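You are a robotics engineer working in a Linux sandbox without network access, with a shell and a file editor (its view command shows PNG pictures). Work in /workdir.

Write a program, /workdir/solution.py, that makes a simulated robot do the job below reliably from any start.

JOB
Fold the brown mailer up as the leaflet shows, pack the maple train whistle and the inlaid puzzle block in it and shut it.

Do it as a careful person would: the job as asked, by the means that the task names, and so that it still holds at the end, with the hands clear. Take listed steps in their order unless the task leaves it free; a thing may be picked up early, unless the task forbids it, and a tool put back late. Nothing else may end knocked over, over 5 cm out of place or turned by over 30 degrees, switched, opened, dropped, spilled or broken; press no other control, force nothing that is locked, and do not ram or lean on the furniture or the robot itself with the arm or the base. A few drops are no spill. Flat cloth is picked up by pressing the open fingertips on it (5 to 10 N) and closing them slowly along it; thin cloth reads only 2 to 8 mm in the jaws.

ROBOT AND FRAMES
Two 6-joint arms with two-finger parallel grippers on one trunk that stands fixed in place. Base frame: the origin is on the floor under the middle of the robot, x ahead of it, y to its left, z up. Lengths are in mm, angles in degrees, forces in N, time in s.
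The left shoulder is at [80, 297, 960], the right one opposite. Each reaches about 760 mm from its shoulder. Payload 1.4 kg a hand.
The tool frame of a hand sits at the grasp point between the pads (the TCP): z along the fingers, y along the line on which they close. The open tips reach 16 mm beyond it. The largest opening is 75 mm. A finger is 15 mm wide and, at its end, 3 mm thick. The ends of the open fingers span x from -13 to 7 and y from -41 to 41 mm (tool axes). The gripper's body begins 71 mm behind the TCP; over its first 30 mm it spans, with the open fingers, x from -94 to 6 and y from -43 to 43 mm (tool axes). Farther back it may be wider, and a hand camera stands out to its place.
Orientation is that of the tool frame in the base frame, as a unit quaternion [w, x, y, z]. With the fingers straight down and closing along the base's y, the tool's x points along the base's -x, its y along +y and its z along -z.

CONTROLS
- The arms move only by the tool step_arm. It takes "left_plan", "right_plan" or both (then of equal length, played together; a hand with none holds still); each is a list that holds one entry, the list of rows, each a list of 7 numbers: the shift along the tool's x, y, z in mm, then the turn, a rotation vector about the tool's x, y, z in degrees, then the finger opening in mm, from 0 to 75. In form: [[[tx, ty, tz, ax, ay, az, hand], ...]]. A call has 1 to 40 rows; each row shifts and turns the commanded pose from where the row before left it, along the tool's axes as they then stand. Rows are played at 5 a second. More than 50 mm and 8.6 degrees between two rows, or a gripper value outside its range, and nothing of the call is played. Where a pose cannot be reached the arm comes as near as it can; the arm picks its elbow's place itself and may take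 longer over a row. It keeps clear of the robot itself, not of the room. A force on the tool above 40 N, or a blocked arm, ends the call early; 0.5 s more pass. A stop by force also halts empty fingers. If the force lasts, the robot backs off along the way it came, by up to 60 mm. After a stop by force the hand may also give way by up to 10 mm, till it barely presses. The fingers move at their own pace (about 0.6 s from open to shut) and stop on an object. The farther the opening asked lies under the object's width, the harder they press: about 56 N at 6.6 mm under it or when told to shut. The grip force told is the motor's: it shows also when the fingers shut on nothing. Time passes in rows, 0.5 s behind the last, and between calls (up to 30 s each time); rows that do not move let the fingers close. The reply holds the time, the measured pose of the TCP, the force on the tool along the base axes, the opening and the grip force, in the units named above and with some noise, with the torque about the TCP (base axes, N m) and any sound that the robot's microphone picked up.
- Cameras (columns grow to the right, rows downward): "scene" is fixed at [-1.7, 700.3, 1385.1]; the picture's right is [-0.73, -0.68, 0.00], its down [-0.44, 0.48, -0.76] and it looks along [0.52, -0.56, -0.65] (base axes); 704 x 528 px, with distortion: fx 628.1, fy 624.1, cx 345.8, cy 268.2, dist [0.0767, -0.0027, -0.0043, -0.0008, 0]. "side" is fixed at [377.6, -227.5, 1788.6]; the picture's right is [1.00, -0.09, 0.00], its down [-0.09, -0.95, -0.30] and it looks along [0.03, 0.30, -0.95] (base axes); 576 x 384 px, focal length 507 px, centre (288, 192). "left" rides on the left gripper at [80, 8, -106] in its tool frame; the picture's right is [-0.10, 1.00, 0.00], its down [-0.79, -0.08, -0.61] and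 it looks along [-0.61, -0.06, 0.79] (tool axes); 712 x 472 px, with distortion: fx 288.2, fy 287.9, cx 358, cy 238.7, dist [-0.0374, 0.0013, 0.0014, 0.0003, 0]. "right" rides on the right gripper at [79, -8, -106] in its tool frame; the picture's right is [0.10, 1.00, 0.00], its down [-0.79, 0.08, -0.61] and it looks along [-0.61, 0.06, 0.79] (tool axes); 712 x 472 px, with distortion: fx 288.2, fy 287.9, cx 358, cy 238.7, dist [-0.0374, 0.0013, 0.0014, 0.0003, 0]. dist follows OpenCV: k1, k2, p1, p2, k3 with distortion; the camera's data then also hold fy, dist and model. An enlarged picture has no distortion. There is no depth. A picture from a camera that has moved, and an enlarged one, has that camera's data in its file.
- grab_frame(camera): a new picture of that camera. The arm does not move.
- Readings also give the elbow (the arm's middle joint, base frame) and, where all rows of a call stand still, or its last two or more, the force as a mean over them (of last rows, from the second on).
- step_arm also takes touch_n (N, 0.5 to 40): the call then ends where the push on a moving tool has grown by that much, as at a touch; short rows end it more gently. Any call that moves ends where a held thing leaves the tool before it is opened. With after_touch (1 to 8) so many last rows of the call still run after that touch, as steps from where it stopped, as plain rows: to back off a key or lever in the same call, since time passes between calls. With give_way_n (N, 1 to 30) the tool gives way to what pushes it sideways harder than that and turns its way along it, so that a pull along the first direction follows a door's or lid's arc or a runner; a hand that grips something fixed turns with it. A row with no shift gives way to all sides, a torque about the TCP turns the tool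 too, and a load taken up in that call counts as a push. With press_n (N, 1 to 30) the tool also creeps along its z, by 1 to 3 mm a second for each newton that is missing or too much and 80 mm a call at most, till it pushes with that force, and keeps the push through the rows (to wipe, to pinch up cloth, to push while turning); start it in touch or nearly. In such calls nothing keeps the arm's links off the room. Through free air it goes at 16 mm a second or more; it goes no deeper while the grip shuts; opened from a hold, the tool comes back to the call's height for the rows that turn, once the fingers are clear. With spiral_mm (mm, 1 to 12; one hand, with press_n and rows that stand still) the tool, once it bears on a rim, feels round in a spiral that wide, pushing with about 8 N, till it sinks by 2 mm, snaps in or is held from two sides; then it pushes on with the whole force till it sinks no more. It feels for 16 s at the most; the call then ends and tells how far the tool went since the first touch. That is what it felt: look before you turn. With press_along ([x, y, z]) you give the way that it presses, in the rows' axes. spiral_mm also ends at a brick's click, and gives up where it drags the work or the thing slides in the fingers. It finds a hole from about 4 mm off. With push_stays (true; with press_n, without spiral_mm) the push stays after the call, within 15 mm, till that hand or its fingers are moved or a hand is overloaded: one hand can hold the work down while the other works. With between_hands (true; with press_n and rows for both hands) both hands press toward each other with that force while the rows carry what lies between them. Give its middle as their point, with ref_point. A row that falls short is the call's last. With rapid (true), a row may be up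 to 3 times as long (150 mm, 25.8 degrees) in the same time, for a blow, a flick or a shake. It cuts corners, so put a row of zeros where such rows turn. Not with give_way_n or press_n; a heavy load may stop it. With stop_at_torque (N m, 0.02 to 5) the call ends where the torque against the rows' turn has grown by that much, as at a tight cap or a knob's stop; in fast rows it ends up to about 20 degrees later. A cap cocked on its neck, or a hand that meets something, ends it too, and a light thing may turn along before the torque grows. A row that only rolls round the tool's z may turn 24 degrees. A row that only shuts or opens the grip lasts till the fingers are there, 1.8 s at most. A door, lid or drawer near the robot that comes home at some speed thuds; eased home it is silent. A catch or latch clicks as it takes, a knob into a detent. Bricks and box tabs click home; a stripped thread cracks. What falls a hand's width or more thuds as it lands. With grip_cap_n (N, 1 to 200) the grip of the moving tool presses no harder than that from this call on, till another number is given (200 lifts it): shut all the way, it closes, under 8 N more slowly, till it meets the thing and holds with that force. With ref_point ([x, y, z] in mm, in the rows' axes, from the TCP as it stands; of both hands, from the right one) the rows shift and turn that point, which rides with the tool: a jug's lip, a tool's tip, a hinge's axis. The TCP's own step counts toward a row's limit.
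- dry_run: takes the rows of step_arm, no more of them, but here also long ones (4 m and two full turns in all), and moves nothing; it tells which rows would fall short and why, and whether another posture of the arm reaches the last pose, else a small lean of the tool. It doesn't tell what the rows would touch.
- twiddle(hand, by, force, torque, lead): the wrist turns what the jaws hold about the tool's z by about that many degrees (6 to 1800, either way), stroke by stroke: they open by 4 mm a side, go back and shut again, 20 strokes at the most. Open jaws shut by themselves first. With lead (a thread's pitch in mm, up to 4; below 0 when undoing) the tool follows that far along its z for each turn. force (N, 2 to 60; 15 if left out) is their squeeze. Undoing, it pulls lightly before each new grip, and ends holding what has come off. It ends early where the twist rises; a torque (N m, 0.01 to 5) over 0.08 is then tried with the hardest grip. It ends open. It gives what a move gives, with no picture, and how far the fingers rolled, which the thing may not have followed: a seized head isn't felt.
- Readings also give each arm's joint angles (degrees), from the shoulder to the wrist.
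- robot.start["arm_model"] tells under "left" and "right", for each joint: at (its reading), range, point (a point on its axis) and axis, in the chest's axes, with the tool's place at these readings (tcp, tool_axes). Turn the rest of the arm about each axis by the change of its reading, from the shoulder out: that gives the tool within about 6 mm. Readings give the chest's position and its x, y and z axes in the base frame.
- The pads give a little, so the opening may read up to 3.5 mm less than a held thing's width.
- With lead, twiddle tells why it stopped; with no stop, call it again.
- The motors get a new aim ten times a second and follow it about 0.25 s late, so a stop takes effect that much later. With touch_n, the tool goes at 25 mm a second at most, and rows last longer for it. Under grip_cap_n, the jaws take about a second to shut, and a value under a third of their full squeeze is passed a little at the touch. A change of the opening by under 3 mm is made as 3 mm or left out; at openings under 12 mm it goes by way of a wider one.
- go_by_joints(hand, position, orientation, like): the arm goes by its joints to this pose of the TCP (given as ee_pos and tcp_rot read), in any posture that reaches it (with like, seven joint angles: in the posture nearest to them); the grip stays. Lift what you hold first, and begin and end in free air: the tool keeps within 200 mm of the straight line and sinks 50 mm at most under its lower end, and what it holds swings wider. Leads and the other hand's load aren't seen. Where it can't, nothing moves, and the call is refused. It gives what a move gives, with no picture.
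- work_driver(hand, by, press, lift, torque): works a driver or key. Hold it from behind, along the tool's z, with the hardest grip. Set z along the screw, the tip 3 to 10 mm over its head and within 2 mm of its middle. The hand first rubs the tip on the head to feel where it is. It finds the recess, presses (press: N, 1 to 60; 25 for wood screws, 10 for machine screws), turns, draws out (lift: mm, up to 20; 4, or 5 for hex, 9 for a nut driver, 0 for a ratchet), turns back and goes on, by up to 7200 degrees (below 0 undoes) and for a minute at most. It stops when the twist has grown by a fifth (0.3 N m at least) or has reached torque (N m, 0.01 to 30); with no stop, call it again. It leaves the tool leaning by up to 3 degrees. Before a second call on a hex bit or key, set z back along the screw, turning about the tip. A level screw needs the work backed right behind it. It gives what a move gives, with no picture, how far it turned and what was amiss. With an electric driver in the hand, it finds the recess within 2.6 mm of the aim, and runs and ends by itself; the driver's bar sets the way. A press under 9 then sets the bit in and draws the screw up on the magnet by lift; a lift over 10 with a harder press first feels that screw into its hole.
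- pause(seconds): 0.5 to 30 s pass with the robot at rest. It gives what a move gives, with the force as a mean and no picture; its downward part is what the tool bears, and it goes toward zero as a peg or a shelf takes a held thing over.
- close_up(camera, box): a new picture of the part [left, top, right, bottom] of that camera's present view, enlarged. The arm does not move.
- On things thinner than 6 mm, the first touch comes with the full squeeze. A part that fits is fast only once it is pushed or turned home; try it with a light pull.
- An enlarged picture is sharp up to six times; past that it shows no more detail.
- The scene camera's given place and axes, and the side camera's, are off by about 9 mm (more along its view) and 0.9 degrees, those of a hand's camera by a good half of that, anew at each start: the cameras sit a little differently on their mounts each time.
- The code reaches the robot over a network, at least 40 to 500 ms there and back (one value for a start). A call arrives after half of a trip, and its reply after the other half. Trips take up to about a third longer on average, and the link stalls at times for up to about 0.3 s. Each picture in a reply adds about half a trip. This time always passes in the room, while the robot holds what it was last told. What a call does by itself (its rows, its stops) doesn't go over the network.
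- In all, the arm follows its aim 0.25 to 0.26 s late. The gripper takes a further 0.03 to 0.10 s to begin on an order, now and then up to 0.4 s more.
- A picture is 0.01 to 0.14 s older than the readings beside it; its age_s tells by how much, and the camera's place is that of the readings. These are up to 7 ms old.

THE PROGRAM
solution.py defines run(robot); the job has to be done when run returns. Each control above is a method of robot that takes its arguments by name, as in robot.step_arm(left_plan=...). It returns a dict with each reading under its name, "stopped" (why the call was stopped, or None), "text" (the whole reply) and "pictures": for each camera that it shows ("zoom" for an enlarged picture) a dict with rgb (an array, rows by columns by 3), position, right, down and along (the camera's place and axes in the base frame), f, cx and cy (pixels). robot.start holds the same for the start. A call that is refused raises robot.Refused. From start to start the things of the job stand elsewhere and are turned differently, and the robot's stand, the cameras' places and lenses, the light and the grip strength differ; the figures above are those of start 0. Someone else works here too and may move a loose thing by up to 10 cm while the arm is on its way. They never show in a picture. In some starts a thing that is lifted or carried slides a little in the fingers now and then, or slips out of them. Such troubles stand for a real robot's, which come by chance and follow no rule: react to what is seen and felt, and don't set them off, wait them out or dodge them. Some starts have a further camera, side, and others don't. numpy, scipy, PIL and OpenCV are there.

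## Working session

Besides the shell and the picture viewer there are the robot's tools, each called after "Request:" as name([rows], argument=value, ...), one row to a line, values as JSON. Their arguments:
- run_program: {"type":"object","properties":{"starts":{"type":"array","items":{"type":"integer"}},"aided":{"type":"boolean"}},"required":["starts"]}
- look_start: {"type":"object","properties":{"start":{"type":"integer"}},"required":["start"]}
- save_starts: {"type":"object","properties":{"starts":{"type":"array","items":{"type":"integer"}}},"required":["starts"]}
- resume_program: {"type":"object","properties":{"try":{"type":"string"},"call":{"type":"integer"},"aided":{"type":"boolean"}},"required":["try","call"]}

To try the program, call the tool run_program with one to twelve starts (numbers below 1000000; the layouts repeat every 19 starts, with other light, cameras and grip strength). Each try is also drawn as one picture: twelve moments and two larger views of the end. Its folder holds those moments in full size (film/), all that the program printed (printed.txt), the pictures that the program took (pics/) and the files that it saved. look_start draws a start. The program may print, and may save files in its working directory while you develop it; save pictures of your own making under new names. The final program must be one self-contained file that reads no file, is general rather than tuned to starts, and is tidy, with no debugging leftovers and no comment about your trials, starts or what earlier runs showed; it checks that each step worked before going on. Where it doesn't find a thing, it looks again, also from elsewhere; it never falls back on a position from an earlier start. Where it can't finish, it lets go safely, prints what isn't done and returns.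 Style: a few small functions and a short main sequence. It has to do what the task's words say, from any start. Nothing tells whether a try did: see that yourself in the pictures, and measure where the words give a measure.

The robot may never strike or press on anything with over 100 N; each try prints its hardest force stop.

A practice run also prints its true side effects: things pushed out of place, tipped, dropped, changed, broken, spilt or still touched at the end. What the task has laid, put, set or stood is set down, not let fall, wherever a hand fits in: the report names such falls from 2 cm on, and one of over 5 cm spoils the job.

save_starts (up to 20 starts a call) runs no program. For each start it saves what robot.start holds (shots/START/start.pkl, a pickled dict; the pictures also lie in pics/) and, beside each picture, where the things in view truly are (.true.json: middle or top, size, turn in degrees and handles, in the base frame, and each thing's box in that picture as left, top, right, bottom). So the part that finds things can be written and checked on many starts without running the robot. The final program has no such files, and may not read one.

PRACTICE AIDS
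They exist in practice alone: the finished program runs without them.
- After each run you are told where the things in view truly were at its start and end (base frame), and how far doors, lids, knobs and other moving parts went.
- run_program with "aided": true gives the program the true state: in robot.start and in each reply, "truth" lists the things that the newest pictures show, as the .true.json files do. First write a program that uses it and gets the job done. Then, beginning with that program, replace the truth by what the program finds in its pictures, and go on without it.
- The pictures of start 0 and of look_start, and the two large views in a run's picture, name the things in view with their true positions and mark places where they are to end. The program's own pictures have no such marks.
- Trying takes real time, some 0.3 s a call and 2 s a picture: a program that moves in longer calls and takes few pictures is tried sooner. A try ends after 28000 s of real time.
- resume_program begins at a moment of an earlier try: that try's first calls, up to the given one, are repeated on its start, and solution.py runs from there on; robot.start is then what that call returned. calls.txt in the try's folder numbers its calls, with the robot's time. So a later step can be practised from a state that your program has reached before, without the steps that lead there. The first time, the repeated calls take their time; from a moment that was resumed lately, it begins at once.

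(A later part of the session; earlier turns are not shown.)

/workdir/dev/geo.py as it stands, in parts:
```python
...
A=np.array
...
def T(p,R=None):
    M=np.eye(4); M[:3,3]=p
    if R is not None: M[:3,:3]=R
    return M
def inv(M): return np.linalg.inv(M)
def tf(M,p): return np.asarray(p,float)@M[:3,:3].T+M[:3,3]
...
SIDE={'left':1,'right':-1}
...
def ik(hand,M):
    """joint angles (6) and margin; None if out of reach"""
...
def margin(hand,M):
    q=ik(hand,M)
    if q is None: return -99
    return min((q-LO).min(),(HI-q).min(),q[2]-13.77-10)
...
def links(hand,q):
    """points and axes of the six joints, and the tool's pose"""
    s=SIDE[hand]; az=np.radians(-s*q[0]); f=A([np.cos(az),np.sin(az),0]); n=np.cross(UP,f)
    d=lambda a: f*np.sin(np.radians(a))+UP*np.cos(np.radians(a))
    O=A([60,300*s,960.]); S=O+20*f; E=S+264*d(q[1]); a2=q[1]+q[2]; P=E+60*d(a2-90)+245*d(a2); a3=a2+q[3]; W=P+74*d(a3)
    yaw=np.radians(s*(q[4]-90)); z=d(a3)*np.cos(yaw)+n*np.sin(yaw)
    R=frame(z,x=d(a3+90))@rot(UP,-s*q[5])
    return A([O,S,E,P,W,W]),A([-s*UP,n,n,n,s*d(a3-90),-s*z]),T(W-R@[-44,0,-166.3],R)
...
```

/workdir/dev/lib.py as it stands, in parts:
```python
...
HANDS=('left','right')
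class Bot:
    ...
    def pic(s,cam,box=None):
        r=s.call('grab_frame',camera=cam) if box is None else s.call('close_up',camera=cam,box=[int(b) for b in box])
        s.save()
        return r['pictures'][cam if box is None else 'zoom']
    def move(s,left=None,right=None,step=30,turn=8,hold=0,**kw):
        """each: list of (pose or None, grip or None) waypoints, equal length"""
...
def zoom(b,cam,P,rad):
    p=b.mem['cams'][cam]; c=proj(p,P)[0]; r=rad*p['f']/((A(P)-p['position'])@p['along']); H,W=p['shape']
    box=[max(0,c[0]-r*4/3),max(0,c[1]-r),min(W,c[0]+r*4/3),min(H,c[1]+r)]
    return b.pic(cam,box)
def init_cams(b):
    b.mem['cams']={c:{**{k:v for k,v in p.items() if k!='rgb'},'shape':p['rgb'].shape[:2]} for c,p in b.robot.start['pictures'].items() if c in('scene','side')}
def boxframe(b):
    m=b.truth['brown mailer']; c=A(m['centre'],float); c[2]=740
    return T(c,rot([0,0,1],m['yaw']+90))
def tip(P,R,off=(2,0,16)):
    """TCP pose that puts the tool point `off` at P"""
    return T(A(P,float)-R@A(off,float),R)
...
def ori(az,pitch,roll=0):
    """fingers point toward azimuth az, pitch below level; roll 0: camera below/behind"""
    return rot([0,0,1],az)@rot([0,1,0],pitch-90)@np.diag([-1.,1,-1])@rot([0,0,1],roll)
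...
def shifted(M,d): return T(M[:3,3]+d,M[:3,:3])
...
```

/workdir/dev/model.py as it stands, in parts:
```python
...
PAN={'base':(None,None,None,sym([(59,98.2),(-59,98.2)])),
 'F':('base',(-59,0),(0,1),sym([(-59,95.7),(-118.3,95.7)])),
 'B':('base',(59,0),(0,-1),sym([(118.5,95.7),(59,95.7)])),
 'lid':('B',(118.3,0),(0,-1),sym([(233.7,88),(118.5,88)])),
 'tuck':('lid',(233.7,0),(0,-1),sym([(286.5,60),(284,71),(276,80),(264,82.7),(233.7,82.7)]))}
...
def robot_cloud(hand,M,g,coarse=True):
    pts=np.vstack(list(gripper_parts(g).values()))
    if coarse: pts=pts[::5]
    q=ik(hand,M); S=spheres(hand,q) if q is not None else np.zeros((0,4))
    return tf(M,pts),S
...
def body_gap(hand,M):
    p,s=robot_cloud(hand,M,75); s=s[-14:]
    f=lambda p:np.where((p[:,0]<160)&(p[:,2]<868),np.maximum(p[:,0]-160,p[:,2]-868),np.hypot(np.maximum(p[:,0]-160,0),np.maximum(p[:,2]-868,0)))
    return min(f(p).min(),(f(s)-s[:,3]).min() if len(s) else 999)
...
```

Request:
run_program(starts=[15], aided=true)

```text
start 15: the program ran to its end; ended at 314 s after 37 calls; force stops 0; side effects: toy mailer is still touched; picture: runs/016_start15/film.png
truly, at the start (base frame, mm): brown mailer middle [418.0, 30.0, 741.0], turned -86.0 degrees; maple train whistle middle [463.0, -294.0, 752.0], turned 124.0 degrees; brown mailer inside top [422.0, 31.0, 743.0], turned -86.0 degrees; inlaid puzzle block middle [389.0, -339.0, 752.0], turned 117.0 degrees; order tray middle [425.0, -318.0, 746.0], turned 121.0 degrees; brown mailer right inner wall middle [431.0, -162.0, 741.0], turned to 0.0 degrees (shut 90.0, open 0.0); brown mailer right front ear middle [339.0, -96.0, 741.0], turned to -0.0 degrees (shut 90.0, open 0.0); brown mailer right wall top middle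 [429.0, -130.0, 741.0], turned to 0.0 degrees (shut 90.0, open 0.0); brown mailer left inner wall middle [405.0, 223.0, 741.0], turned to 0.0 degrees (shut 90.0, open 0.0); brown mailer right outer wall middle [427.0, -97.0, 741.0], turned to -0.0 degrees (shut 90.0, open 0.0); brown mailer left wall top middle [407.0, 191.0, 741.0], turned to 0.0 degrees (shut 90.0, open 0.0); brown mailer left front ear middle [323.0, 145.0, 741.0], turned to -0.0 degrees (shut 90.0, open 0.0); brown mailer left outer wall middle [409.0, 158.0, 741.0], turned to -0.0 degrees (shut 90.0, open 0.0); brown mailer right back ear middle [513.0, -84.0, 741.0], turned to 0.0 degrees (shut 90.0, open 0.0); brown mailer front wall middle [330.0, 24.0, 741.0], turned to 0.0 degrees (shut 90.0, open 0.0); brown mailer left back ear middle [497.0, 157.0, 741.0], turned to 0.0 degrees (shut 90.0, open 0.0)
truly, at the end (base frame, mm): brown mailer middle [421.0, 32.0, 741.0], turned -85.0 degrees; maple train whistle middle [463.0, -294.0, 752.0], turned 124.0 degrees; brown mailer inside top [425.0, 33.0, 743.0], turned -85.0 degrees; inlaid puzzle block middle [389.0, -339.0, 752.0], turned 117.0 degrees; brown mailer right outer wall middle [432.0, -95.0, 742.0], turned to 0.0 degrees (shut 90.0, open 0.0); brown mailer front wall middle [333.0, 25.0, 742.0], turned to -0.0 degrees (shut 90.0, open 0.0); brown mailer right back ear middle [518.0, -81.0, 742.0], turned to 0.1 degrees (shut 90.0, open 0.0); brown mailer left front ear middle [324.0, 146.0, 742.0], turned to -0.0 degrees (shut 90.0, open 0.0); brown mailer right wall top middle [435.0, -128.0, 742.0], turned to -0.0 degrees (shut 90.0, open 0.0); brown mailer back wall middle [510.0, 40.0, 741.0], turned to 0.0 degrees (shut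 90.0, open 0.0); brown mailer right front ear middle [344.0, -96.0, 741.0], turned to 0.0 degrees (shut 90.0, open 0.0); brown mailer right inner wall middle [437.0, -160.0, 742.0], turned to -0.0 degrees (shut 90.0, open 0.0); brown mailer left outer wall middle [411.0, 160.0, 742.0], turned to -0.0 degrees (shut 90.0, open 0.0); brown mailer left wall top middle [408.0, 193.0, 742.0], turned to -0.0 degrees (shut 90.0, open 0.0); brown mailer right lid wing middle [606.0, -61.0, 741.0], turned to 0.0 degrees (shut 90.0, open 0.0); brown mailer lid middle [596.0, 47.0, 742.0], turned to -0.0 degrees (shut 90.0, open 0.0)
truly, parts that move: brown mailer right inner wall turns from 90 (shut) to 0 (open) degrees: 0 at the start, 0 to 0 on the way, -0 at the end; brown mailer right front ear turns from 90 (shut) to 0 (open) degrees: -0 at the start, -0 to -0 on the way, 0 at the end; brown mailer right wall top turns from 90 (shut) to 0 (open) degrees: 0 at the start, 0 to 0 on the way, -0 at the end; brown mailer left inner wall turns from 90 (shut) to 0 (open) degrees: 0 at the start, 0 to 0 on the way, -0 at the end; brown mailer right outer wall turns from 90 (shut) to 0 (open) degrees: -0 at the start, -0 to -0 on the way, 0 at the end; brown mailer left wall top turns from 90 (shut) to 0 (open) degrees: 0 at the start, 0 to 0 on the way, -0 at the end; brown mailer left front ear turns from 90 (shut) to 0 (open) degrees: -0 at the start, -0 to -0 on the way, -0 at the end; brown mailer left outer wall turns from 90 (shut) to 0 (open) degrees: -0 at the start, -0 to -0 on the way, -0 at the end
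wn l: p[280.3  80.3 755.9] e[ 1.4 -1.   3.2] r[-0.4 -0.5  0.3] F[0.1 0.1 1.2] w0.0 r: p[444.8 -38.7 758.6] e[30.3 24.5 47.5] r[ 6.  -6.2  0.8] F[-4.1 -2.3 16.2] w49.6
3 down [-134.    60.6   -2. ] [0.1 0.1 1.2]  | [418.0, 30.0, 741.0] -86.0 t0
[ 21.6 -68.4   0.8] [-0.   5.1  1.9  1.3  2.5  0.2] [ 0.   4.6  2.7  4.1  3.2 -0. ]
4 in [-78.4  42.4  14.1] [-1.  -0.4  0.1]  | [418.0, 30.0, 741.0] -86.0 t0
5 10 [-74.4  37.1  27.1] [-0.2 -0.4 -2.1]  | [418.0, 30.0, 741.0] -86.0 t0
6 25 [-71.4  41.1  38. ] [ 0.  -0.2 -1.2]  | [418.0, 30.0, 741.0] -86.0 t0
7 40 [-67.3  46.   46.3] [-1.1 -0.2 -1.6]  | [418.0, 31.0, 741.0] -86.0 t0
8 55 [-61.2  50.4  53.6] [-0.7 -0.4 -1.2]  | [418.0, 31.0, 741.0] -86.0 t0
9 70 [-56.9  55.   57.9] [-1.7  0.6  0.1]  | [418.0, 31.0, 741.0] -86.0 t0
11 out [-131.9   57.8   47.6] [ 2.5 -1.5 -1. ]  | [418.0, 31.0, 741.0] -86.0 t0
12 low [-110.6   56.2   16.7] [-1.8  0.4  0.5]  | [418.0, 31.0, 741.0] -86.0 t0
13 50 [-89.6  58.2  33.2] [-1.  -1.  -0.1]  | [418.0, 31.0, 741.0] -86.0 t0
14 70 [-76.1  56.7  44.1] [-2.3  0.4 -0.8]  | [418.0, 31.0, 741.0] -86.0 t0
15 90 [-60.9  56.   47.6] [-0.7  0.7  0. ]  | [418.0, 31.0, 741.0] -86.0 t0
16 110 [-45.6  56.1  45.8] [-3.2  0.7  0.9]  | [418.0, 31.0, 741.0] -86.0 t0
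17 130 [-31.5  57.   38.7] [-2.4  0.4  0.7]  | [418.0, 31.0, 741.0] -86.0 t0
18 150 [-24.9  57.6  26.5] [-2.   0.7  0.9]  | [418.0, 31.0, 741.0] -86.0 t0
19 160 [-20.4  58.   18.7] [-3.   0.3  1. ]  | [418.0, 31.0, 741.0] -86.0 t0
21 out [-95.1  57.1  28.4] [ 2.2 -0.9 -1. ]  | [418.0, 31.0, 741.0] -86.0 t0
22 in [-20.   58.5  18.9] [-2.7  0.7  1.1]  | [419.0, 31.0, 741.0] -86.0 t0
23 held 30 15 [-18.3  58.2  19. ] [-1.7  0.5  0.7]  | [419.0, 31.0, 741.0] -86.0 t0
24 out [-95.3  57.2  28.4] [ 2.6 -1.3 -1.2]  | [419.0, 31.0, 741.0] -86.0 t0
25 in [-19.6  57.8  19.2] [-2.5  0.3  1. ]  | [419.0, 31.0, 741.0] -86.0 t0
26 held 30 18 [-18.3  57.6  19.3] [-1.5  0.4  0.7]  | [419.0, 31.0, 741.0] -86.0 t0
27 out [-95.2  57.5  29.6] [ 2.4 -1.  -1. ]  | [419.0, 31.0, 741.0] -86.0 t0
28 in [-21.5  58.5  18. ] [-2.6  1.4  0.7]  | [419.0, 31.0, 741.0] -86.0 t0
30 held 60 39 [-18.8  57.7  18.1] [-1.1  0.3  0.5]  | [420.0, 32.0, 741.0] -85.0 t0
31 out [-95.4  56.2  28.8] [ 2.4 -0.7 -1.2]  | [420.0, 32.0, 741.0] -85.0 t0
32 in [-20.6  57.6  18.8] [-3.   1.2  1.1]  | [420.0, 32.0, 741.0] -85.0 t0
36 held 120 80 [-18.   56.3  18.5] [-0.5  0.1  0.4]  | [421.0, 32.0, 741.0] -85.0 t0
37 out [-95.   56.8  28.7] [ 2.1 -0.8 -0.5]  | [421.0, 32.0, 741.0] -85.0 t0
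```

```bash
cd /workdir; cat > solution.py <<'E'
import sys; sys.path.insert(0,'/workdir/dev')
from lib import *
def run(robot):
    b=Bot(robot); init_cams(b); B=boxframe(b); rng=np.random.default_rng(1); data=[]
    park={h:T([230,SIDE[h]*520,1020],ori(SIDE[h]*50,90)) for h in HANDS}
    pts=np.vstack([tf(B,np.c_[A(PAN[k][3]),np.zeros(len(PAN[k][3]))]) for k in PAN])
    b.move(left=park['left'],right=park['right'])
    for c in b.mem['cams']: data.append((c,b.pic(c),None,None)); data.append((c,zoom(b,c,tf(B,[70,0,0]),260),None,None))
    for h in HANDS:
        s=SIDE[h]; poses=[]
        while len(poses)<14:
            R=ori(rng.uniform(-100,40)*s,rng.uniform(45,100),rng.choice([0,0,rng.uniform(-90,90)]))
            M=tip(tf(B,[rng.uniform(-80,120),s*rng.uniform(-40,200),rng.uniform(40,220)]),R)
            if margin(h,M)<12 or body_gap(h,M)<30: continue
            c=robot_cloud(h,M,75)[0]
            if c[:,2].min()<785 or tf(inv(B),c)[:,0].max()>230: continue
            L=tf(inv(M),pts)-[80,0,-106]; z=L@[-.61,0,.79]; u=L[:,1]/z; v=L@[-.79,0,-.61]/z
            if ((z>0)&(abs(u)<1.2)&(v>-.8)&((v<0)|(abs(u)>.5)&(v<.6))).mean()<.45: continue
            poses.append(M)
        poses.sort(key=lambda M:ik(h,M)[5])
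        for M in poses:
            q0,q1=ik(h,b.cmd[h]),ik(h,M); way=[]
            for t in np.linspace(0,1,7)[1:]: way.append(shifted(links(h,q0+(q1-q0)*t)[2],[0,0,70*np.sin(np.pi*t)]))
            b.move(**{h:way},step=45,hold=2)
            data.append((h,b.pic(h),{k:v for k,v in b.r.items() if k not in('pictures','truth')},b.cmd[h]))
        b.move(**{h:[shifted(b.cmd[h],[0,0,60]),park[h]]},step=45)
    pickle.dump((B,data),open('cal.pkl','wb'))
E
```

```text
(no output)
```

Request:
run_program(starts=[15,1,9,14], aided=true)

```text
start 15: the program ran to its end; ended at 59 s after 63 calls; force stops 0; side effects: none; picture: runs/017_start15/film.png
truly, at the start (base frame, mm): brown mailer middle [418.0, 30.0, 741.0], turned -86.0 degrees; maple train whistle middle [463.0, -294.0, 752.0], turned 124.0 degrees; brown mailer inside top [422.0, 31.0, 743.0], turned -86.0 degrees; inlaid puzzle block middle [389.0, -339.0, 752.0], turned 117.0 degrees; order tray middle [425.0, -318.0, 746.0], turned 121.0 degrees; brown mailer right inner wall middle [431.0, -162.0, 741.0], turned to 0.0 degrees (shut 90.0, open 0.0); brown mailer right front ear middle [339.0, -96.0, 741.0], turned to -0.0 degrees (shut 90.0, open 0.0); brown mailer right wall top middle [429.0, -130.0, 741.0], turned to 0.0 degrees (shut 90.0, open 0.0); brown mailer left inner wall middle [405.0, 223.0, 741.0], turned to 0.0 degrees (shut 90.0, open 0.0); brown mailer right outer wall middle [427.0, -97.0, 741.0], turned to -0.0 degrees (shut 90.0, open 0.0); brown mailer left wall top middle [407.0, 191.0, 741.0], turned to 0.0 degrees (shut 90.0, open 0.0); brown mailer left front ear middle [323.0, 145.0, 741.0], turned to -0.0 degrees (shut 90.0, open 0.0); brown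 mailer left outer wall middle [409.0, 158.0, 741.0], turned to -0.0 degrees (shut 90.0, open 0.0); brown mailer right back ear middle [513.0, -84.0, 741.0], turned to 0.0 degrees (shut 90.0, open 0.0); brown mailer front wall middle [330.0, 24.0, 741.0], turned to 0.0 degrees (shut 90.0, open 0.0); brown mailer left back ear middle [497.0, 157.0, 741.0], turned to 0.0 degrees (shut 90.0, open 0.0)
truly, at the end (base frame, mm): brown mailer middle [418.0, 30.0, 741.0], turned -86.0 degrees; maple train whistle middle [463.0, -294.0, 752.0], turned 124.0 degrees; brown mailer inside top [422.0, 31.0, 743.0], turned -86.0 degrees; inlaid puzzle block middle [389.0, -339.0, 752.0], turned 117.0 degrees; order tray middle [425.0, -318.0, 746.0], turned 121.0 degrees; brown mailer left inner wall middle [405.0, 223.0, 741.0], turned to 0.0 degrees (shut 90.0, open 0.0); brown mailer right inner wall middle [431.0, -162.0, 741.0], turned to 0.0 degrees (shut 90.0, open 0.0)
truly, parts that move: brown mailer right inner wall turns from 90 (shut) to 0 (open) degrees: 0 at the start, 0 to 0 on the way, 0 at the end; brown mailer right front ear turns from 90 (shut) to 0 (open) degrees: -0 at the start, -0 to -0 on the way, -0 at the end; brown mailer right wall top turns from 90 (shut) to 0 (open) degrees: 0 at the start, 0 to 0 on the way, 0 at the end; brown mailer left inner wall turns from 90 (shut) to 0 (open) degrees: 0 at the start, 0 to 0 on the way, 0 at the end; brown mailer right outer wall turns from 90 (shut) to 0 (open) degrees: -0 at the start, -0 to -0 on the way, -0 at the end; brown mailer left wall top turns from 90 (shut) to 0 (open) degrees: 0 at the start, 0 to 0 on the way, 0 at the end; brown mailer left front ear turns from 90 (shut) to 0 (open)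 degrees: -0 at the start, -0 to -0 on the way, -0 at the end; brown mailer left outer wall turns from 90 (shut) to 0 (open) degrees: -0 at the start, -0 to -0 on the way, -0 at the end
s end (1 is at the shoulder); short by 37.0 mm and 4.0 degrees)
   >> 18 left hand out of reach, approached as far as the arm can: row 1 (row 1: joint 4 at its end (1 is at the shoulder); short by 44.0 mm and 4.0 degrees)
   >> 20 left hand out of reach, approached as far as the arm can: row 1 (row 1: joint 4 at its end (1 is at the shoulder); short by 23.0 mm and 1.0 degrees)
   >> 22 left hand out of reach, approached as far as the arm can: row 1 (row 1: joint 4 at its end (1 is at the shoulder); short by 27.0 mm and 1.0 degrees)
   >> 24 left hand out of reach, approached as far as the arm can: row 1 (row 1: joint 4 at its end (1 is at the shoulder); short by 20.0 mm and 1.0 degrees)
   >> 26 left hand out of reach, approached as far as the arm can: row 1 (row 1: joint 4 at its end (1 is at the shoulder); short by 25.0 mm and 3.0 degrees)
   >> 28 left hand out of reach, approached as far as the arm can: row 1 (row 1: joint 4 at its end (1 is at the shoulder); short by 22.0 mm and 1.0 degrees)
   >> 30 left hand out of reach, approached as far as the arm can: row 1 (row 1: joint 4 at its end (1 is at the shoulder); short by 39.0 mm and 6.0 degrees)
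   >> 32 left hand out of reach, approached as far as the arm can: row 1 (row 1: joint 4 at its end (1 is at the shoulder); short by 35.0 mm and 3.0 degrees)
   >> 34 left hand out of reach, approached as far as the arm can: row 1 (row 1: joint 4 at its end (1 is at the shoulder); short by 29.0 mm and 0.0 degrees)
!! reach right -1 7 26 [-25.6  18.8  69.7  89.4  84.4 -24.6]
   >> 35 right hand out of reach, approached as far as the arm can: row 6 (row 6: joint 4 at its end (1 is at the shoulder); short by 10.0 mm and 3.0 degrees)
   >> 37 right hand out of reach, approached as far as the arm can: row 1 (row 1: joint 4 at its end (1 is at the shoulder); short by 23.0 mm and 1.0 degrees)
   >> 39 right hand out of reach, approached as far as the arm can: row 1 (row 1: joint 4 at its end (1 is at the shoulder); short by 32.0 mm and 4.0 degrees)
   >> 41 right hand out of reach, approached as far as the arm can: row 1 (row 1: joint 4 at its end (1 is at the shoulder); short by 44.0 mm and 4.0 degrees)
   >> 61 right hand out of reach, approached as far as the arm can: row 2 (row 2: joint 4 at its end (1 is at the shoulder); short by 6.0 mm and 1.0 degrees)
   >> 63 right hand out of reach, approached as far as the arm can: row 1 (row 1: joint 4 at its end (1 is at the shoulder); short by 27.0 mm and 0.0 degrees)

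start 1: the program ran to its end; ended at 95 s after 63 calls; force stops 0; side effects: none; picture: runs/017_start1/film.png
truly, at the start (base frame, mm): brown mailer middle [330.0, 99.0, 741.0], turned -103.0 degrees; maple train whistle middle [310.0, -261.0, 752.0], turned 172.0 degrees; brown mailer inside top [334.0, 98.0, 743.0], turned -103.0 degrees; inlaid puzzle block middle [293.0, -346.0, 752.0], turned 165.0 degrees; order tray middle [302.0, -305.0, 746.0], turned 169.0 degrees; brown mailer front wall middle [244.0, 118.0, 741.0], turned to 0.0 degrees (shut 90.0, open 0.0); brown mailer back wall middle [417.0, 80.0, 741.0], turned to -0.0 degrees (shut 90.0, open 0.0); brown mailer right outer wall middle [303.0, -26.0, 741.0], turned to -0.0 degrees (shut 90.0, open 0.0); brown mailer left outer wall middle [358.0, 224.0, 741.0], turned to -0.0 degrees (shut 90.0, open 0.0); brown mailer right front ear middle [219.0, 0.0, 741.0], turned to -0.0 degrees (shut 90.0, open 0.0); brown mailer right inner wall middle [289.0, -89.0, 741.0], turned to 0.0 degrees (shut 90.0, open 0.0); brown mailer right back ear middle [389.0, -38.0, 741.0], turned to 0.0 degrees (shut 90.0, open 0.0); brown mailer right wall top middle [296.0, -58.0, 741.0], turned to 0.0 degrees (shut 90.0, open 0.0); brown mailer left front ear middle [272.0, 236.0, 741.0], turned to -0.0 degrees (shut 90.0, open 0.0); brown mailer left back ear middle [442.0, 199.0, 741.0], turned to 0.0 degrees (shut 90.0, open 0.0); brown mailer left wall top middle [365.0, 256.0, 741.0], turned to 0.0 degrees (shut 90.0, open 0.0)
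truly, at the end (base frame, mm): brown mailer middle [330.0, 99.0, 741.0], turned -103.0 degrees; maple train whistle middle [310.0, -261.0, 752.0], turned 172.0 degrees; brown mailer inside top [334.0, 98.0, 743.0], turned -103.0 degrees; inlaid puzzle block middle [293.0, -346.0, 752.0], turned 165.0 degrees; order tray middle [302.0, -305.0, 746.0], turned 169.0 degrees; brown mailer left front ear middle [272.0, 236.0, 741.0], turned to -0.0 degrees (shut 90.0, open 0.0); brown mailer left inner wall middle [372.0, 288.0, 741.0], turned to 0.0 degrees (shut 90.0, open 0.0); brown mailer left wall top middle [365.0, 256.0, 741.0], turned to 0.0 degrees (shut 90.0, open 0.0); brown mailer left outer wall middle [358.0, 224.0, 741.0], turned to -0.0 degrees (shut 90.0, open 0.0)
truly, parts that move: brown mailer front wall turns from 90 (shut) to 0 (open) degrees: 0 at the start, 0 to 0 on the way, 0 at the end; brown mailer back wall turns from 90 (shut) to 0 (open) degrees: -0 at the start, -0 to -0 on the way, -0 at the end; brown mailer right outer wall turns from 90 (shut) to 0 (open) degrees: -0 at the start, -0 to -0 on the way, -0 at the end; brown mailer left outer wall turns from 90 (shut) to 0 (open) degrees: -0 at the start, -0 to -0 on the way, -0 at the end; brown mailer right front ear turns from 90 (shut) to 0 (open) degrees: -0 at the start, -0 to -0 on the way, -0 at the end; brown mailer right inner wall turns from 90 (shut) to 0 (open) degrees: 0 at the start, 0 to 0 on the way, 0 at the end; brown mailer right back ear turns from 90 (shut) to 0 (open) degrees: 0 at the start, 0 to 0 on the way, 0 at the end; brown mailer right wall top turns from 90 (shut) to 0 (open) degrees: 0 at the start, 0 to 0 on the way, 0 at the end
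!! reach left -1 5 20 [-31.2  11.2  79.   89.3  86.8 -28.2]
   >> 6 left hand out of reach, approached as far as the arm can: row 3 (row 3: joint 4 at its end (1 is at the shoulder); short by 9.0 mm and 4.0 degrees)
   >> 8 left hand out of reach, approached as far as the arm can: row 1 (row 1: joint 4 at its end (1 is at the shoulder); short by 38.0 mm and 3.0 degrees)
   >> 10 left hand out of reach, approached as far as the arm can: row 1 (row 1: joint 4 at its end (1 is at the shoulder); short by 42.0 mm and 5.0 degrees)
   >> 18 left hand out of reach, approached as far as the arm can: row 2 (row 2: joint 4 at its end (1 is at the shoulder); short by 26.0 mm and 3.0 degrees)
   >> 20 left hand out of reach, approached as far as the arm can: row 1 (row 1: joint 4 at its end (1 is at the shoulder); short by 21.0 mm and 3.0 degrees)
   >> 22 left hand out of reach, approached as far as the arm can: row 1 (row 1: joint 4 at its end (1 is at the shoulder); short by 36.0 mm and 4.0 degrees)
   >> 24 left hand out of reach, approached as far as the arm can: row 1 (row 1: joint 4 at its end (1 is at the shoulder); short by 35.0 mm and 4.0 degrees)
   >> 26 left hand out of reach, approached as far as the arm can: row 1 (row 1: joint 4 at its end (1 is at the shoulder); short by 26.0 mm and 3.0 degrees)
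   >> 28 left hand out of reach, approached as far as the arm can: row 1 (row 1: joint 4 at its end (1 is at the shoulder); short by 13.0 mm and 0.0 degrees)
   >> 30 left hand out of reach, approached as far as the arm can: row 1 (row 1: joint 4 at its end (1 is at the shoulder); short by 38.0 mm and 7.0 degrees)
   >> 32 left hand out of reach, approached as far as the arm can: row 1 (row 1: joint 4 at its end (1 is at the shoulder); short by 37.0 mm and 5.0 degrees)
   >> 34 left hand out of reach, approached as far as the arm can: row 1 (row 1: joint 4 at its end (1 is at the shoulder); short by 31.0 mm and 0.0 degrees)

start 9: the program ran to its end; ended at 38 s after 63 calls; force stops 0; side effects: none; picture: runs/017_start9/film.png
truly, at the start (base frame, mm): brown mailer middle [409.0, 166.0, 741.0], turned -82.0 degrees; maple train whistle middle [441.0, -247.0, 752.0], turned -82.0 degrees; brown mailer inside top [413.0, 167.0, 743.0], turned -82.0 degrees; inlaid puzzle block middle [528.0, -239.0, 752.0], turned -89.0 degrees; brown mailer front wall middle [322.0, 154.0, 741.0], turned to 0.0 degrees (shut 90.0, open 0.0); brown mailer right front ear middle [340.0, 34.0, 741.0], turned to -0.0 degrees (shut 90.0, open 0.0); brown mailer left front ear middle [305.0, 274.0, 741.0], turned to -0.0 degrees (shut 90.0, open 0.0); brown mailer right outer wall middle [427.0, 40.0, 741.0], turned to -0.0 degrees (shut 90.0, open 0.0); brown mailer right wall top middle [432.0, 7.0, 741.0], turned to 0.0 degrees (shut 90.0, open 0.0); brown mailer left outer wall middle [390.0, 293.0, 741.0], turned to -0.0 degrees (shut 90.0, open 0.0); brown mailer back wall middle [497.0, 179.0, 741.0], turned to -0.0 degrees (shut 90.0, open 0.0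); brown mailer right inner wall middle [437.0, -25.0, 741.0], turned to 0.0 degrees (shut 90.0, open 0.0); brown mailer left wall top middle [386.0, 326.0, 741.0], turned to 0.0 degrees (shut 90.0, open 0.0); brown mailer right back ear middle [513.0, 59.0, 741.0], turned to 0.0 degrees (shut 90.0, open 0.0); brown mailer left inner wall middle [381.0, 357.0, 741.0], turned to 0.0 degrees (shut 90.0, open 0.0); brown mailer left back ear middle [478.0, 299.0, 741.0], turned to 0.0 degrees (shut 90.0, open 0.0)
truly, at the end (base frame, mm): brown mailer middle [409.0, 166.0, 741.0], turned -82.0 degrees; maple train whistle middle [441.0, -247.0, 752.0], turned -82.0 degrees; brown mailer inside top [413.0, 167.0, 743.0], turned -82.0 degrees; inlaid puzzle block middle [528.0, -239.0, 752.0], turned -89.0 degrees; brown mailer left inner wall middle [381.0, 357.0, 741.0], turned to 0.0 degrees (shut 90.0, open 0.0); brown mailer left wall top middle [386.0, 326.0, 741.0], turned to 0.0 degrees (shut 90.0, open 0.0); brown mailer left front ear middle [305.0, 274.0, 741.0], turned to -0.0 degrees (shut 90.0, open 0.0); brown mailer left outer wall middle [390.0, 293.0, 741.0], turned to -0.0 degrees (shut 90.0, open 0.0); brown mailer left back ear middle [478.0, 299.0, 741.0], turned to 0.0 degrees (shut 90.0, open 0.0); order tray middle [486.0, -243.0, 746.0], turned -85.0 degrees
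truly, parts that move: brown mailer front wall turns from 90 (shut) to 0 (open) degrees: 0 at the start, 0 to 0 on the way, 0 at the end; brown mailer right front ear turns from 90 (shut) to 0 (open) degrees: -0 at the start, -0 to -0 on the way, -0 at the end; brown mailer left front ear turns from 90 (shut) to 0 (open) degrees: -0 at the start, -0 to -0 on the way, -0 at the end; brown mailer right outer wall turns from 90 (shut) to 0 (open) degrees: -0 at the start, -0 to -0 on the way, -0 at the end; brown mailer right wall top turns from 90 (shut) to 0 (open) degrees: 0 at the start, 0 to 0 on the way, 0 at the end; brown mailer left outer wall turns from 90 (shut) to 0 (open) degrees: -0 at the start, -0 to -0 on the way, -0 at the end; brown mailer back wall turns from 90 (shut) to 0 (open) degrees: -0 at the start, -0 to -0 on the way, -0 at the end; brown mailer right inner wall turns from 90 (shut) to 0 (open) degrees: 0 at the start, 0 to 0 on the way, 0 at the end
s at the shoulder); short by 28.0 mm and 0.0 degrees)
!! reach right -4 7 26 [-20.7  25.8  58.3  92.5  85.1 -19.4]
   >> 35 right hand out of reach, approached as far as the arm can: row 4 (row 4: joint 4 at its end (1 is at the shoulder); short by 24.0 mm and 6.0 degrees)
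   >> 37 right hand out of reach, approached as far as the arm can: row 1 (row 1: joint 4 at its end (1 is at the shoulder); short by 21.0 mm and 2.0 degrees)
   >> 39 right hand out of reach, approached as far as the arm can: row 1 (row 1: joint 4 at its end (1 is at the shoulder); short by 36.0 mm and 3.0 degrees)
   >> 41 right hand out of reach, approached as far as the arm can: row 1 (row 1: joint 4 at its end (1 is at the shoulder); short by 40.0 mm and 1.0 degrees)
   >> 43 right hand out of reach, approached as far as the arm can: row 1 (row 1: joint 4 at its end (1 is at the shoulder); short by 17.0 mm and 6.0 degrees)
   >> 45 right hand out of reach, approached as far as the arm can: row 1 (row 1: joint 4 at its end (1 is at the shoulder); short by 44.0 mm and 3.0 degrees)
   >> 47 right hand out of reach, approached as far as the arm can: row 1 (row 1: joint 4 at its end (1 is at the shoulder); short by 35.0 mm and 6.0 degrees)
   >> 49 right hand out of reach, approached as far as the arm can: row 1 (row 1: joint 4 at its end (1 is at the shoulder); short by 40.0 mm and 7.0 degrees)
   >> 51 right hand out of reach, approached as far as the arm can: row 1 (row 1: joint 4 at its end (1 is at the shoulder); short by 41.0 mm and 2.0 degrees)
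   >> 53 right hand out of reach, approached as far as the arm can: row 1 (row 1: joint 4 at its end (1 is at the shoulder); short by 24.0 mm and 1.0 degrees)
   >> 55 right hand out of reach, approached as far as the arm can: row 1 (row 1: joint 4 at its end (1 is at the shoulder); short by 23.0 mm and 4.0 degrees)
   >> 57 right hand out of reach, approached as far as the arm can: row 1 (row 1: joint 4 at its end (1 is at the shoulder); short by 30.0 mm and 3.0 degrees)
   >> 59 right hand out of reach, approached as far as the arm can: row 1 (row 1: joint 4 at its end (1 is at the shoulder); short by 29.0 mm and 5.0 degrees)
   >> 61 right hand out of reach, approached as far as the arm can: row 1 (row 1: joint 4 at its end (1 is at the shoulder); short by 23.0 mm and 1.0 degrees)
   >> 63 right hand out of reach, approached as far as the arm can: row 1 (row 1: joint 4 at its end (1 is at the shoulder); short by 29.0 mm and 0.0 degrees)

start 14: the program ran to its end; ended at 66 s after 63 calls; force stops 0; side effects: none; picture: runs/017_start14/film.png
truly, at the start (base frame, mm): brown mailer middle [303.0, 160.0, 741.0], turned -83.0 degrees; maple train whistle middle [448.0, -312.0, 752.0], turned -37.0 degrees; brown mailer inside top [307.0, 161.0, 743.0], turned -83.0 degrees; inlaid puzzle block middle [504.0, -246.0, 752.0], turned -44.0 degrees; brown mailer right front ear middle [230.0, 30.0, 741.0], turned to -0.0 degrees (shut 90.0, open 0.0); brown mailer right outer wall middle [318.0, 33.0, 741.0], turned to -0.0 degrees (shut 90.0, open 0.0); brown mailer front wall middle [215.0, 150.0, 741.0], turned to -0.0 degrees (shut 90.0, open 0.0); brown mailer right wall top middle [322.0, 1.0, 741.0], turned to 0.0 degrees (shut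 90.0, open 0.0); brown mailer right inner wall middle [325.0, -32.0, 741.0], turned to 0.0 degrees (shut 90.0, open 0.0); brown mailer right back ear middle [403.0, 50.0, 741.0], turned to 0.0 degrees (shut 90.0, open 0.0); brown mailer back wall middle [391.0, 171.0, 741.0], turned to -0.0 degrees (shut 90.0, open 0.0); brown mailer left front ear middle [202.0, 270.0, 741.0], turned to -0.0 degrees (shut 90.0, open 0.0); brown mailer left outer wall middle [288.0, 287.0, 741.0], turned to -0.0 degrees (shut 90.0, open 0.0); brown mailer right lid wing middle [491.0, 73.0, 741.0], turned to 0.0 degrees (shut 90.0, open 0.0); brown mailer lid middle [477.0, 181.0, 741.0], turned to -0.0 degrees (shut 90.0, open 0.0); brown mailer left back ear middle [375.0, 291.0, 741.0], turned to 0.0 degrees (shut 90.0, open 0.0)
truly, at the end (base frame, mm): brown mailer middle [303.0, 160.0, 741.0], turned -83.0 degrees; maple train whistle middle [448.0, -312.0, 752.0], turned -37.0 degrees; brown mailer inside top [307.0, 161.0, 743.0], turned -83.0 degrees; inlaid puzzle block middle [504.0, -246.0, 752.0], turned -44.0 degrees; brown mailer left inner wall middle [280.0, 352.0, 741.0], turned to 0.0 degrees (shut 90.0, open 0.0); brown mailer left wall top middle [284.0, 320.0, 741.0], turned to 0.0 degrees (shut 90.0, open 0.0); brown mailer left back ear middle [375.0, 291.0, 741.0], turned to 0.0 degrees (shut 90.0, open 0.0); brown mailer left lid wing middle [465.0, 289.0, 741.0], turned to 0.0 degrees (shut 90.0, open 0.0); brown mailer left outer wall middle [288.0, 287.0, 741.0], turned to -0.0 degrees (shut 90.0, open 0.0); brown mailer left front ear middle [202.0, 270.0, 741.0], turned to -0.0 degrees (shut 90.0, open 0.0); order tray middle [477.0, -278.0, 746.0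], turned -40.0 degrees
truly, parts that move: brown mailer right front ear turns from 90 (shut) to 0 (open) degrees: -0 at the start, -0 to -0 on the way, -0 at the end; brown mailer right outer wall turns from 90 (shut) to 0 (open) degrees: -0 at the start, -0 to -0 on the way, -0 at the end; brown mailer front wall turns from 90 (shut) to 0 (open) degrees: -0 at the start, -0 to -0 on the way, -0 at the end; brown mailer right wall top turns from 90 (shut) to 0 (open) degrees: 0 at the start, 0 to 0 on the way, 0 at the end; brown mailer right inner wall turns from 90 (shut) to 0 (open) degrees: 0 at the start, 0 to 0 on the way, 0 at the end; brown mailer right back ear turns from 90 (shut) to 0 (open) degrees: 0 at the start, 0 to 0 on the way, 0 at the end; brown mailer back wall turns from 90 (shut) to 0 (open) degrees: -0 at the start, -0 to -0 on the way, -0 at the end; brown mailer left front ear turns from 90 (shut) to 0 (open) degrees: -0 at the start, -0 to -0 on the way, -0 at the end
!! reach left -2 5 20 [-34.9   4.8  85.   90.3  86.8 -32. ]
   >> 6 left hand out of reach, approached as far as the arm can: row 3 (row 3: joint 4 at its end (1 is at the shoulder); short by 12.0 mm and 7.0 degrees)
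   >> 8 left hand out of reach, approached as far as the arm can: row 1 (row 1: joint 4 at its end (1 is at the shoulder); short by 28.0 mm and 2.0 degrees)
   >> 14 left hand out of reach, approached as far as the arm can: row 5 (row 5: joint 4 at its end (1 is at the shoulder); short by 25.0 mm and 6.0 degrees)
   >> 16 left hand out of reach, approached as far as the arm can: row 1 (row 1: joint 4 at its end (1 is at the shoulder); short by 21.0 mm and 4.0 degrees)
   >> 18 left hand out of reach, approached as far as the arm can: row 1 (row 1: joint 4 at its end (1 is at the shoulder); short by 41.0 mm and 5.0 degrees)
   >> 20 left hand out of reach, approached as far as the arm can: row 1 (row 1: joint 4 at its end (1 is at the shoulder); short by 37.0 mm and 6.0 degrees)
   >> 22 left hand out of reach, approached as far as the arm can: row 1 (row 1: joint 4 at its end (1 is at the shoulder); short by 19.0 mm and 1.0 degrees)
   >> 24 left hand out of reach, approached as far as the arm can: row 1 (row 1: joint 4 at its end (1 is at the shoulder); short by 37.0 mm and 5.0 degrees)
   >> 26 left hand out of reach, approached as far as the arm can: row 1 (row 1: joint 4 at its end (1 is at the shoulder); short by 21.0 mm and 2.0 degrees)
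   >> 28 left hand out of reach, approached as far as the arm can: row 1 (row 1: joint 4 at its end (1 is at the shoulder); short by 24.0 mm and 3.0 degrees)
   >> 30 left hand out of reach, approached as far as the arm can: row 1 (row 1: joint 4 at its end (1 is at the shoulder); short by 37.0 mm and 7.0 degrees)
   >> 32 left hand out of reach, approached as far as the arm can: row 1 (row 1: joint 4 at its end (1 is at the shoulder); short by 22.0 mm and 2.0 degrees)
   >> 34 left hand out of reach, approached as far as the arm can: row 1 (row 1: joint 4 at its end (1 is at the shoulder); short by 27.0 mm and 0.0 degrees)
```

```bash
cd /workdir; python3 dev/mont.py 017_start15 -c 6 -w 330
```

```text
/workdir/runs/017_start15 32
```

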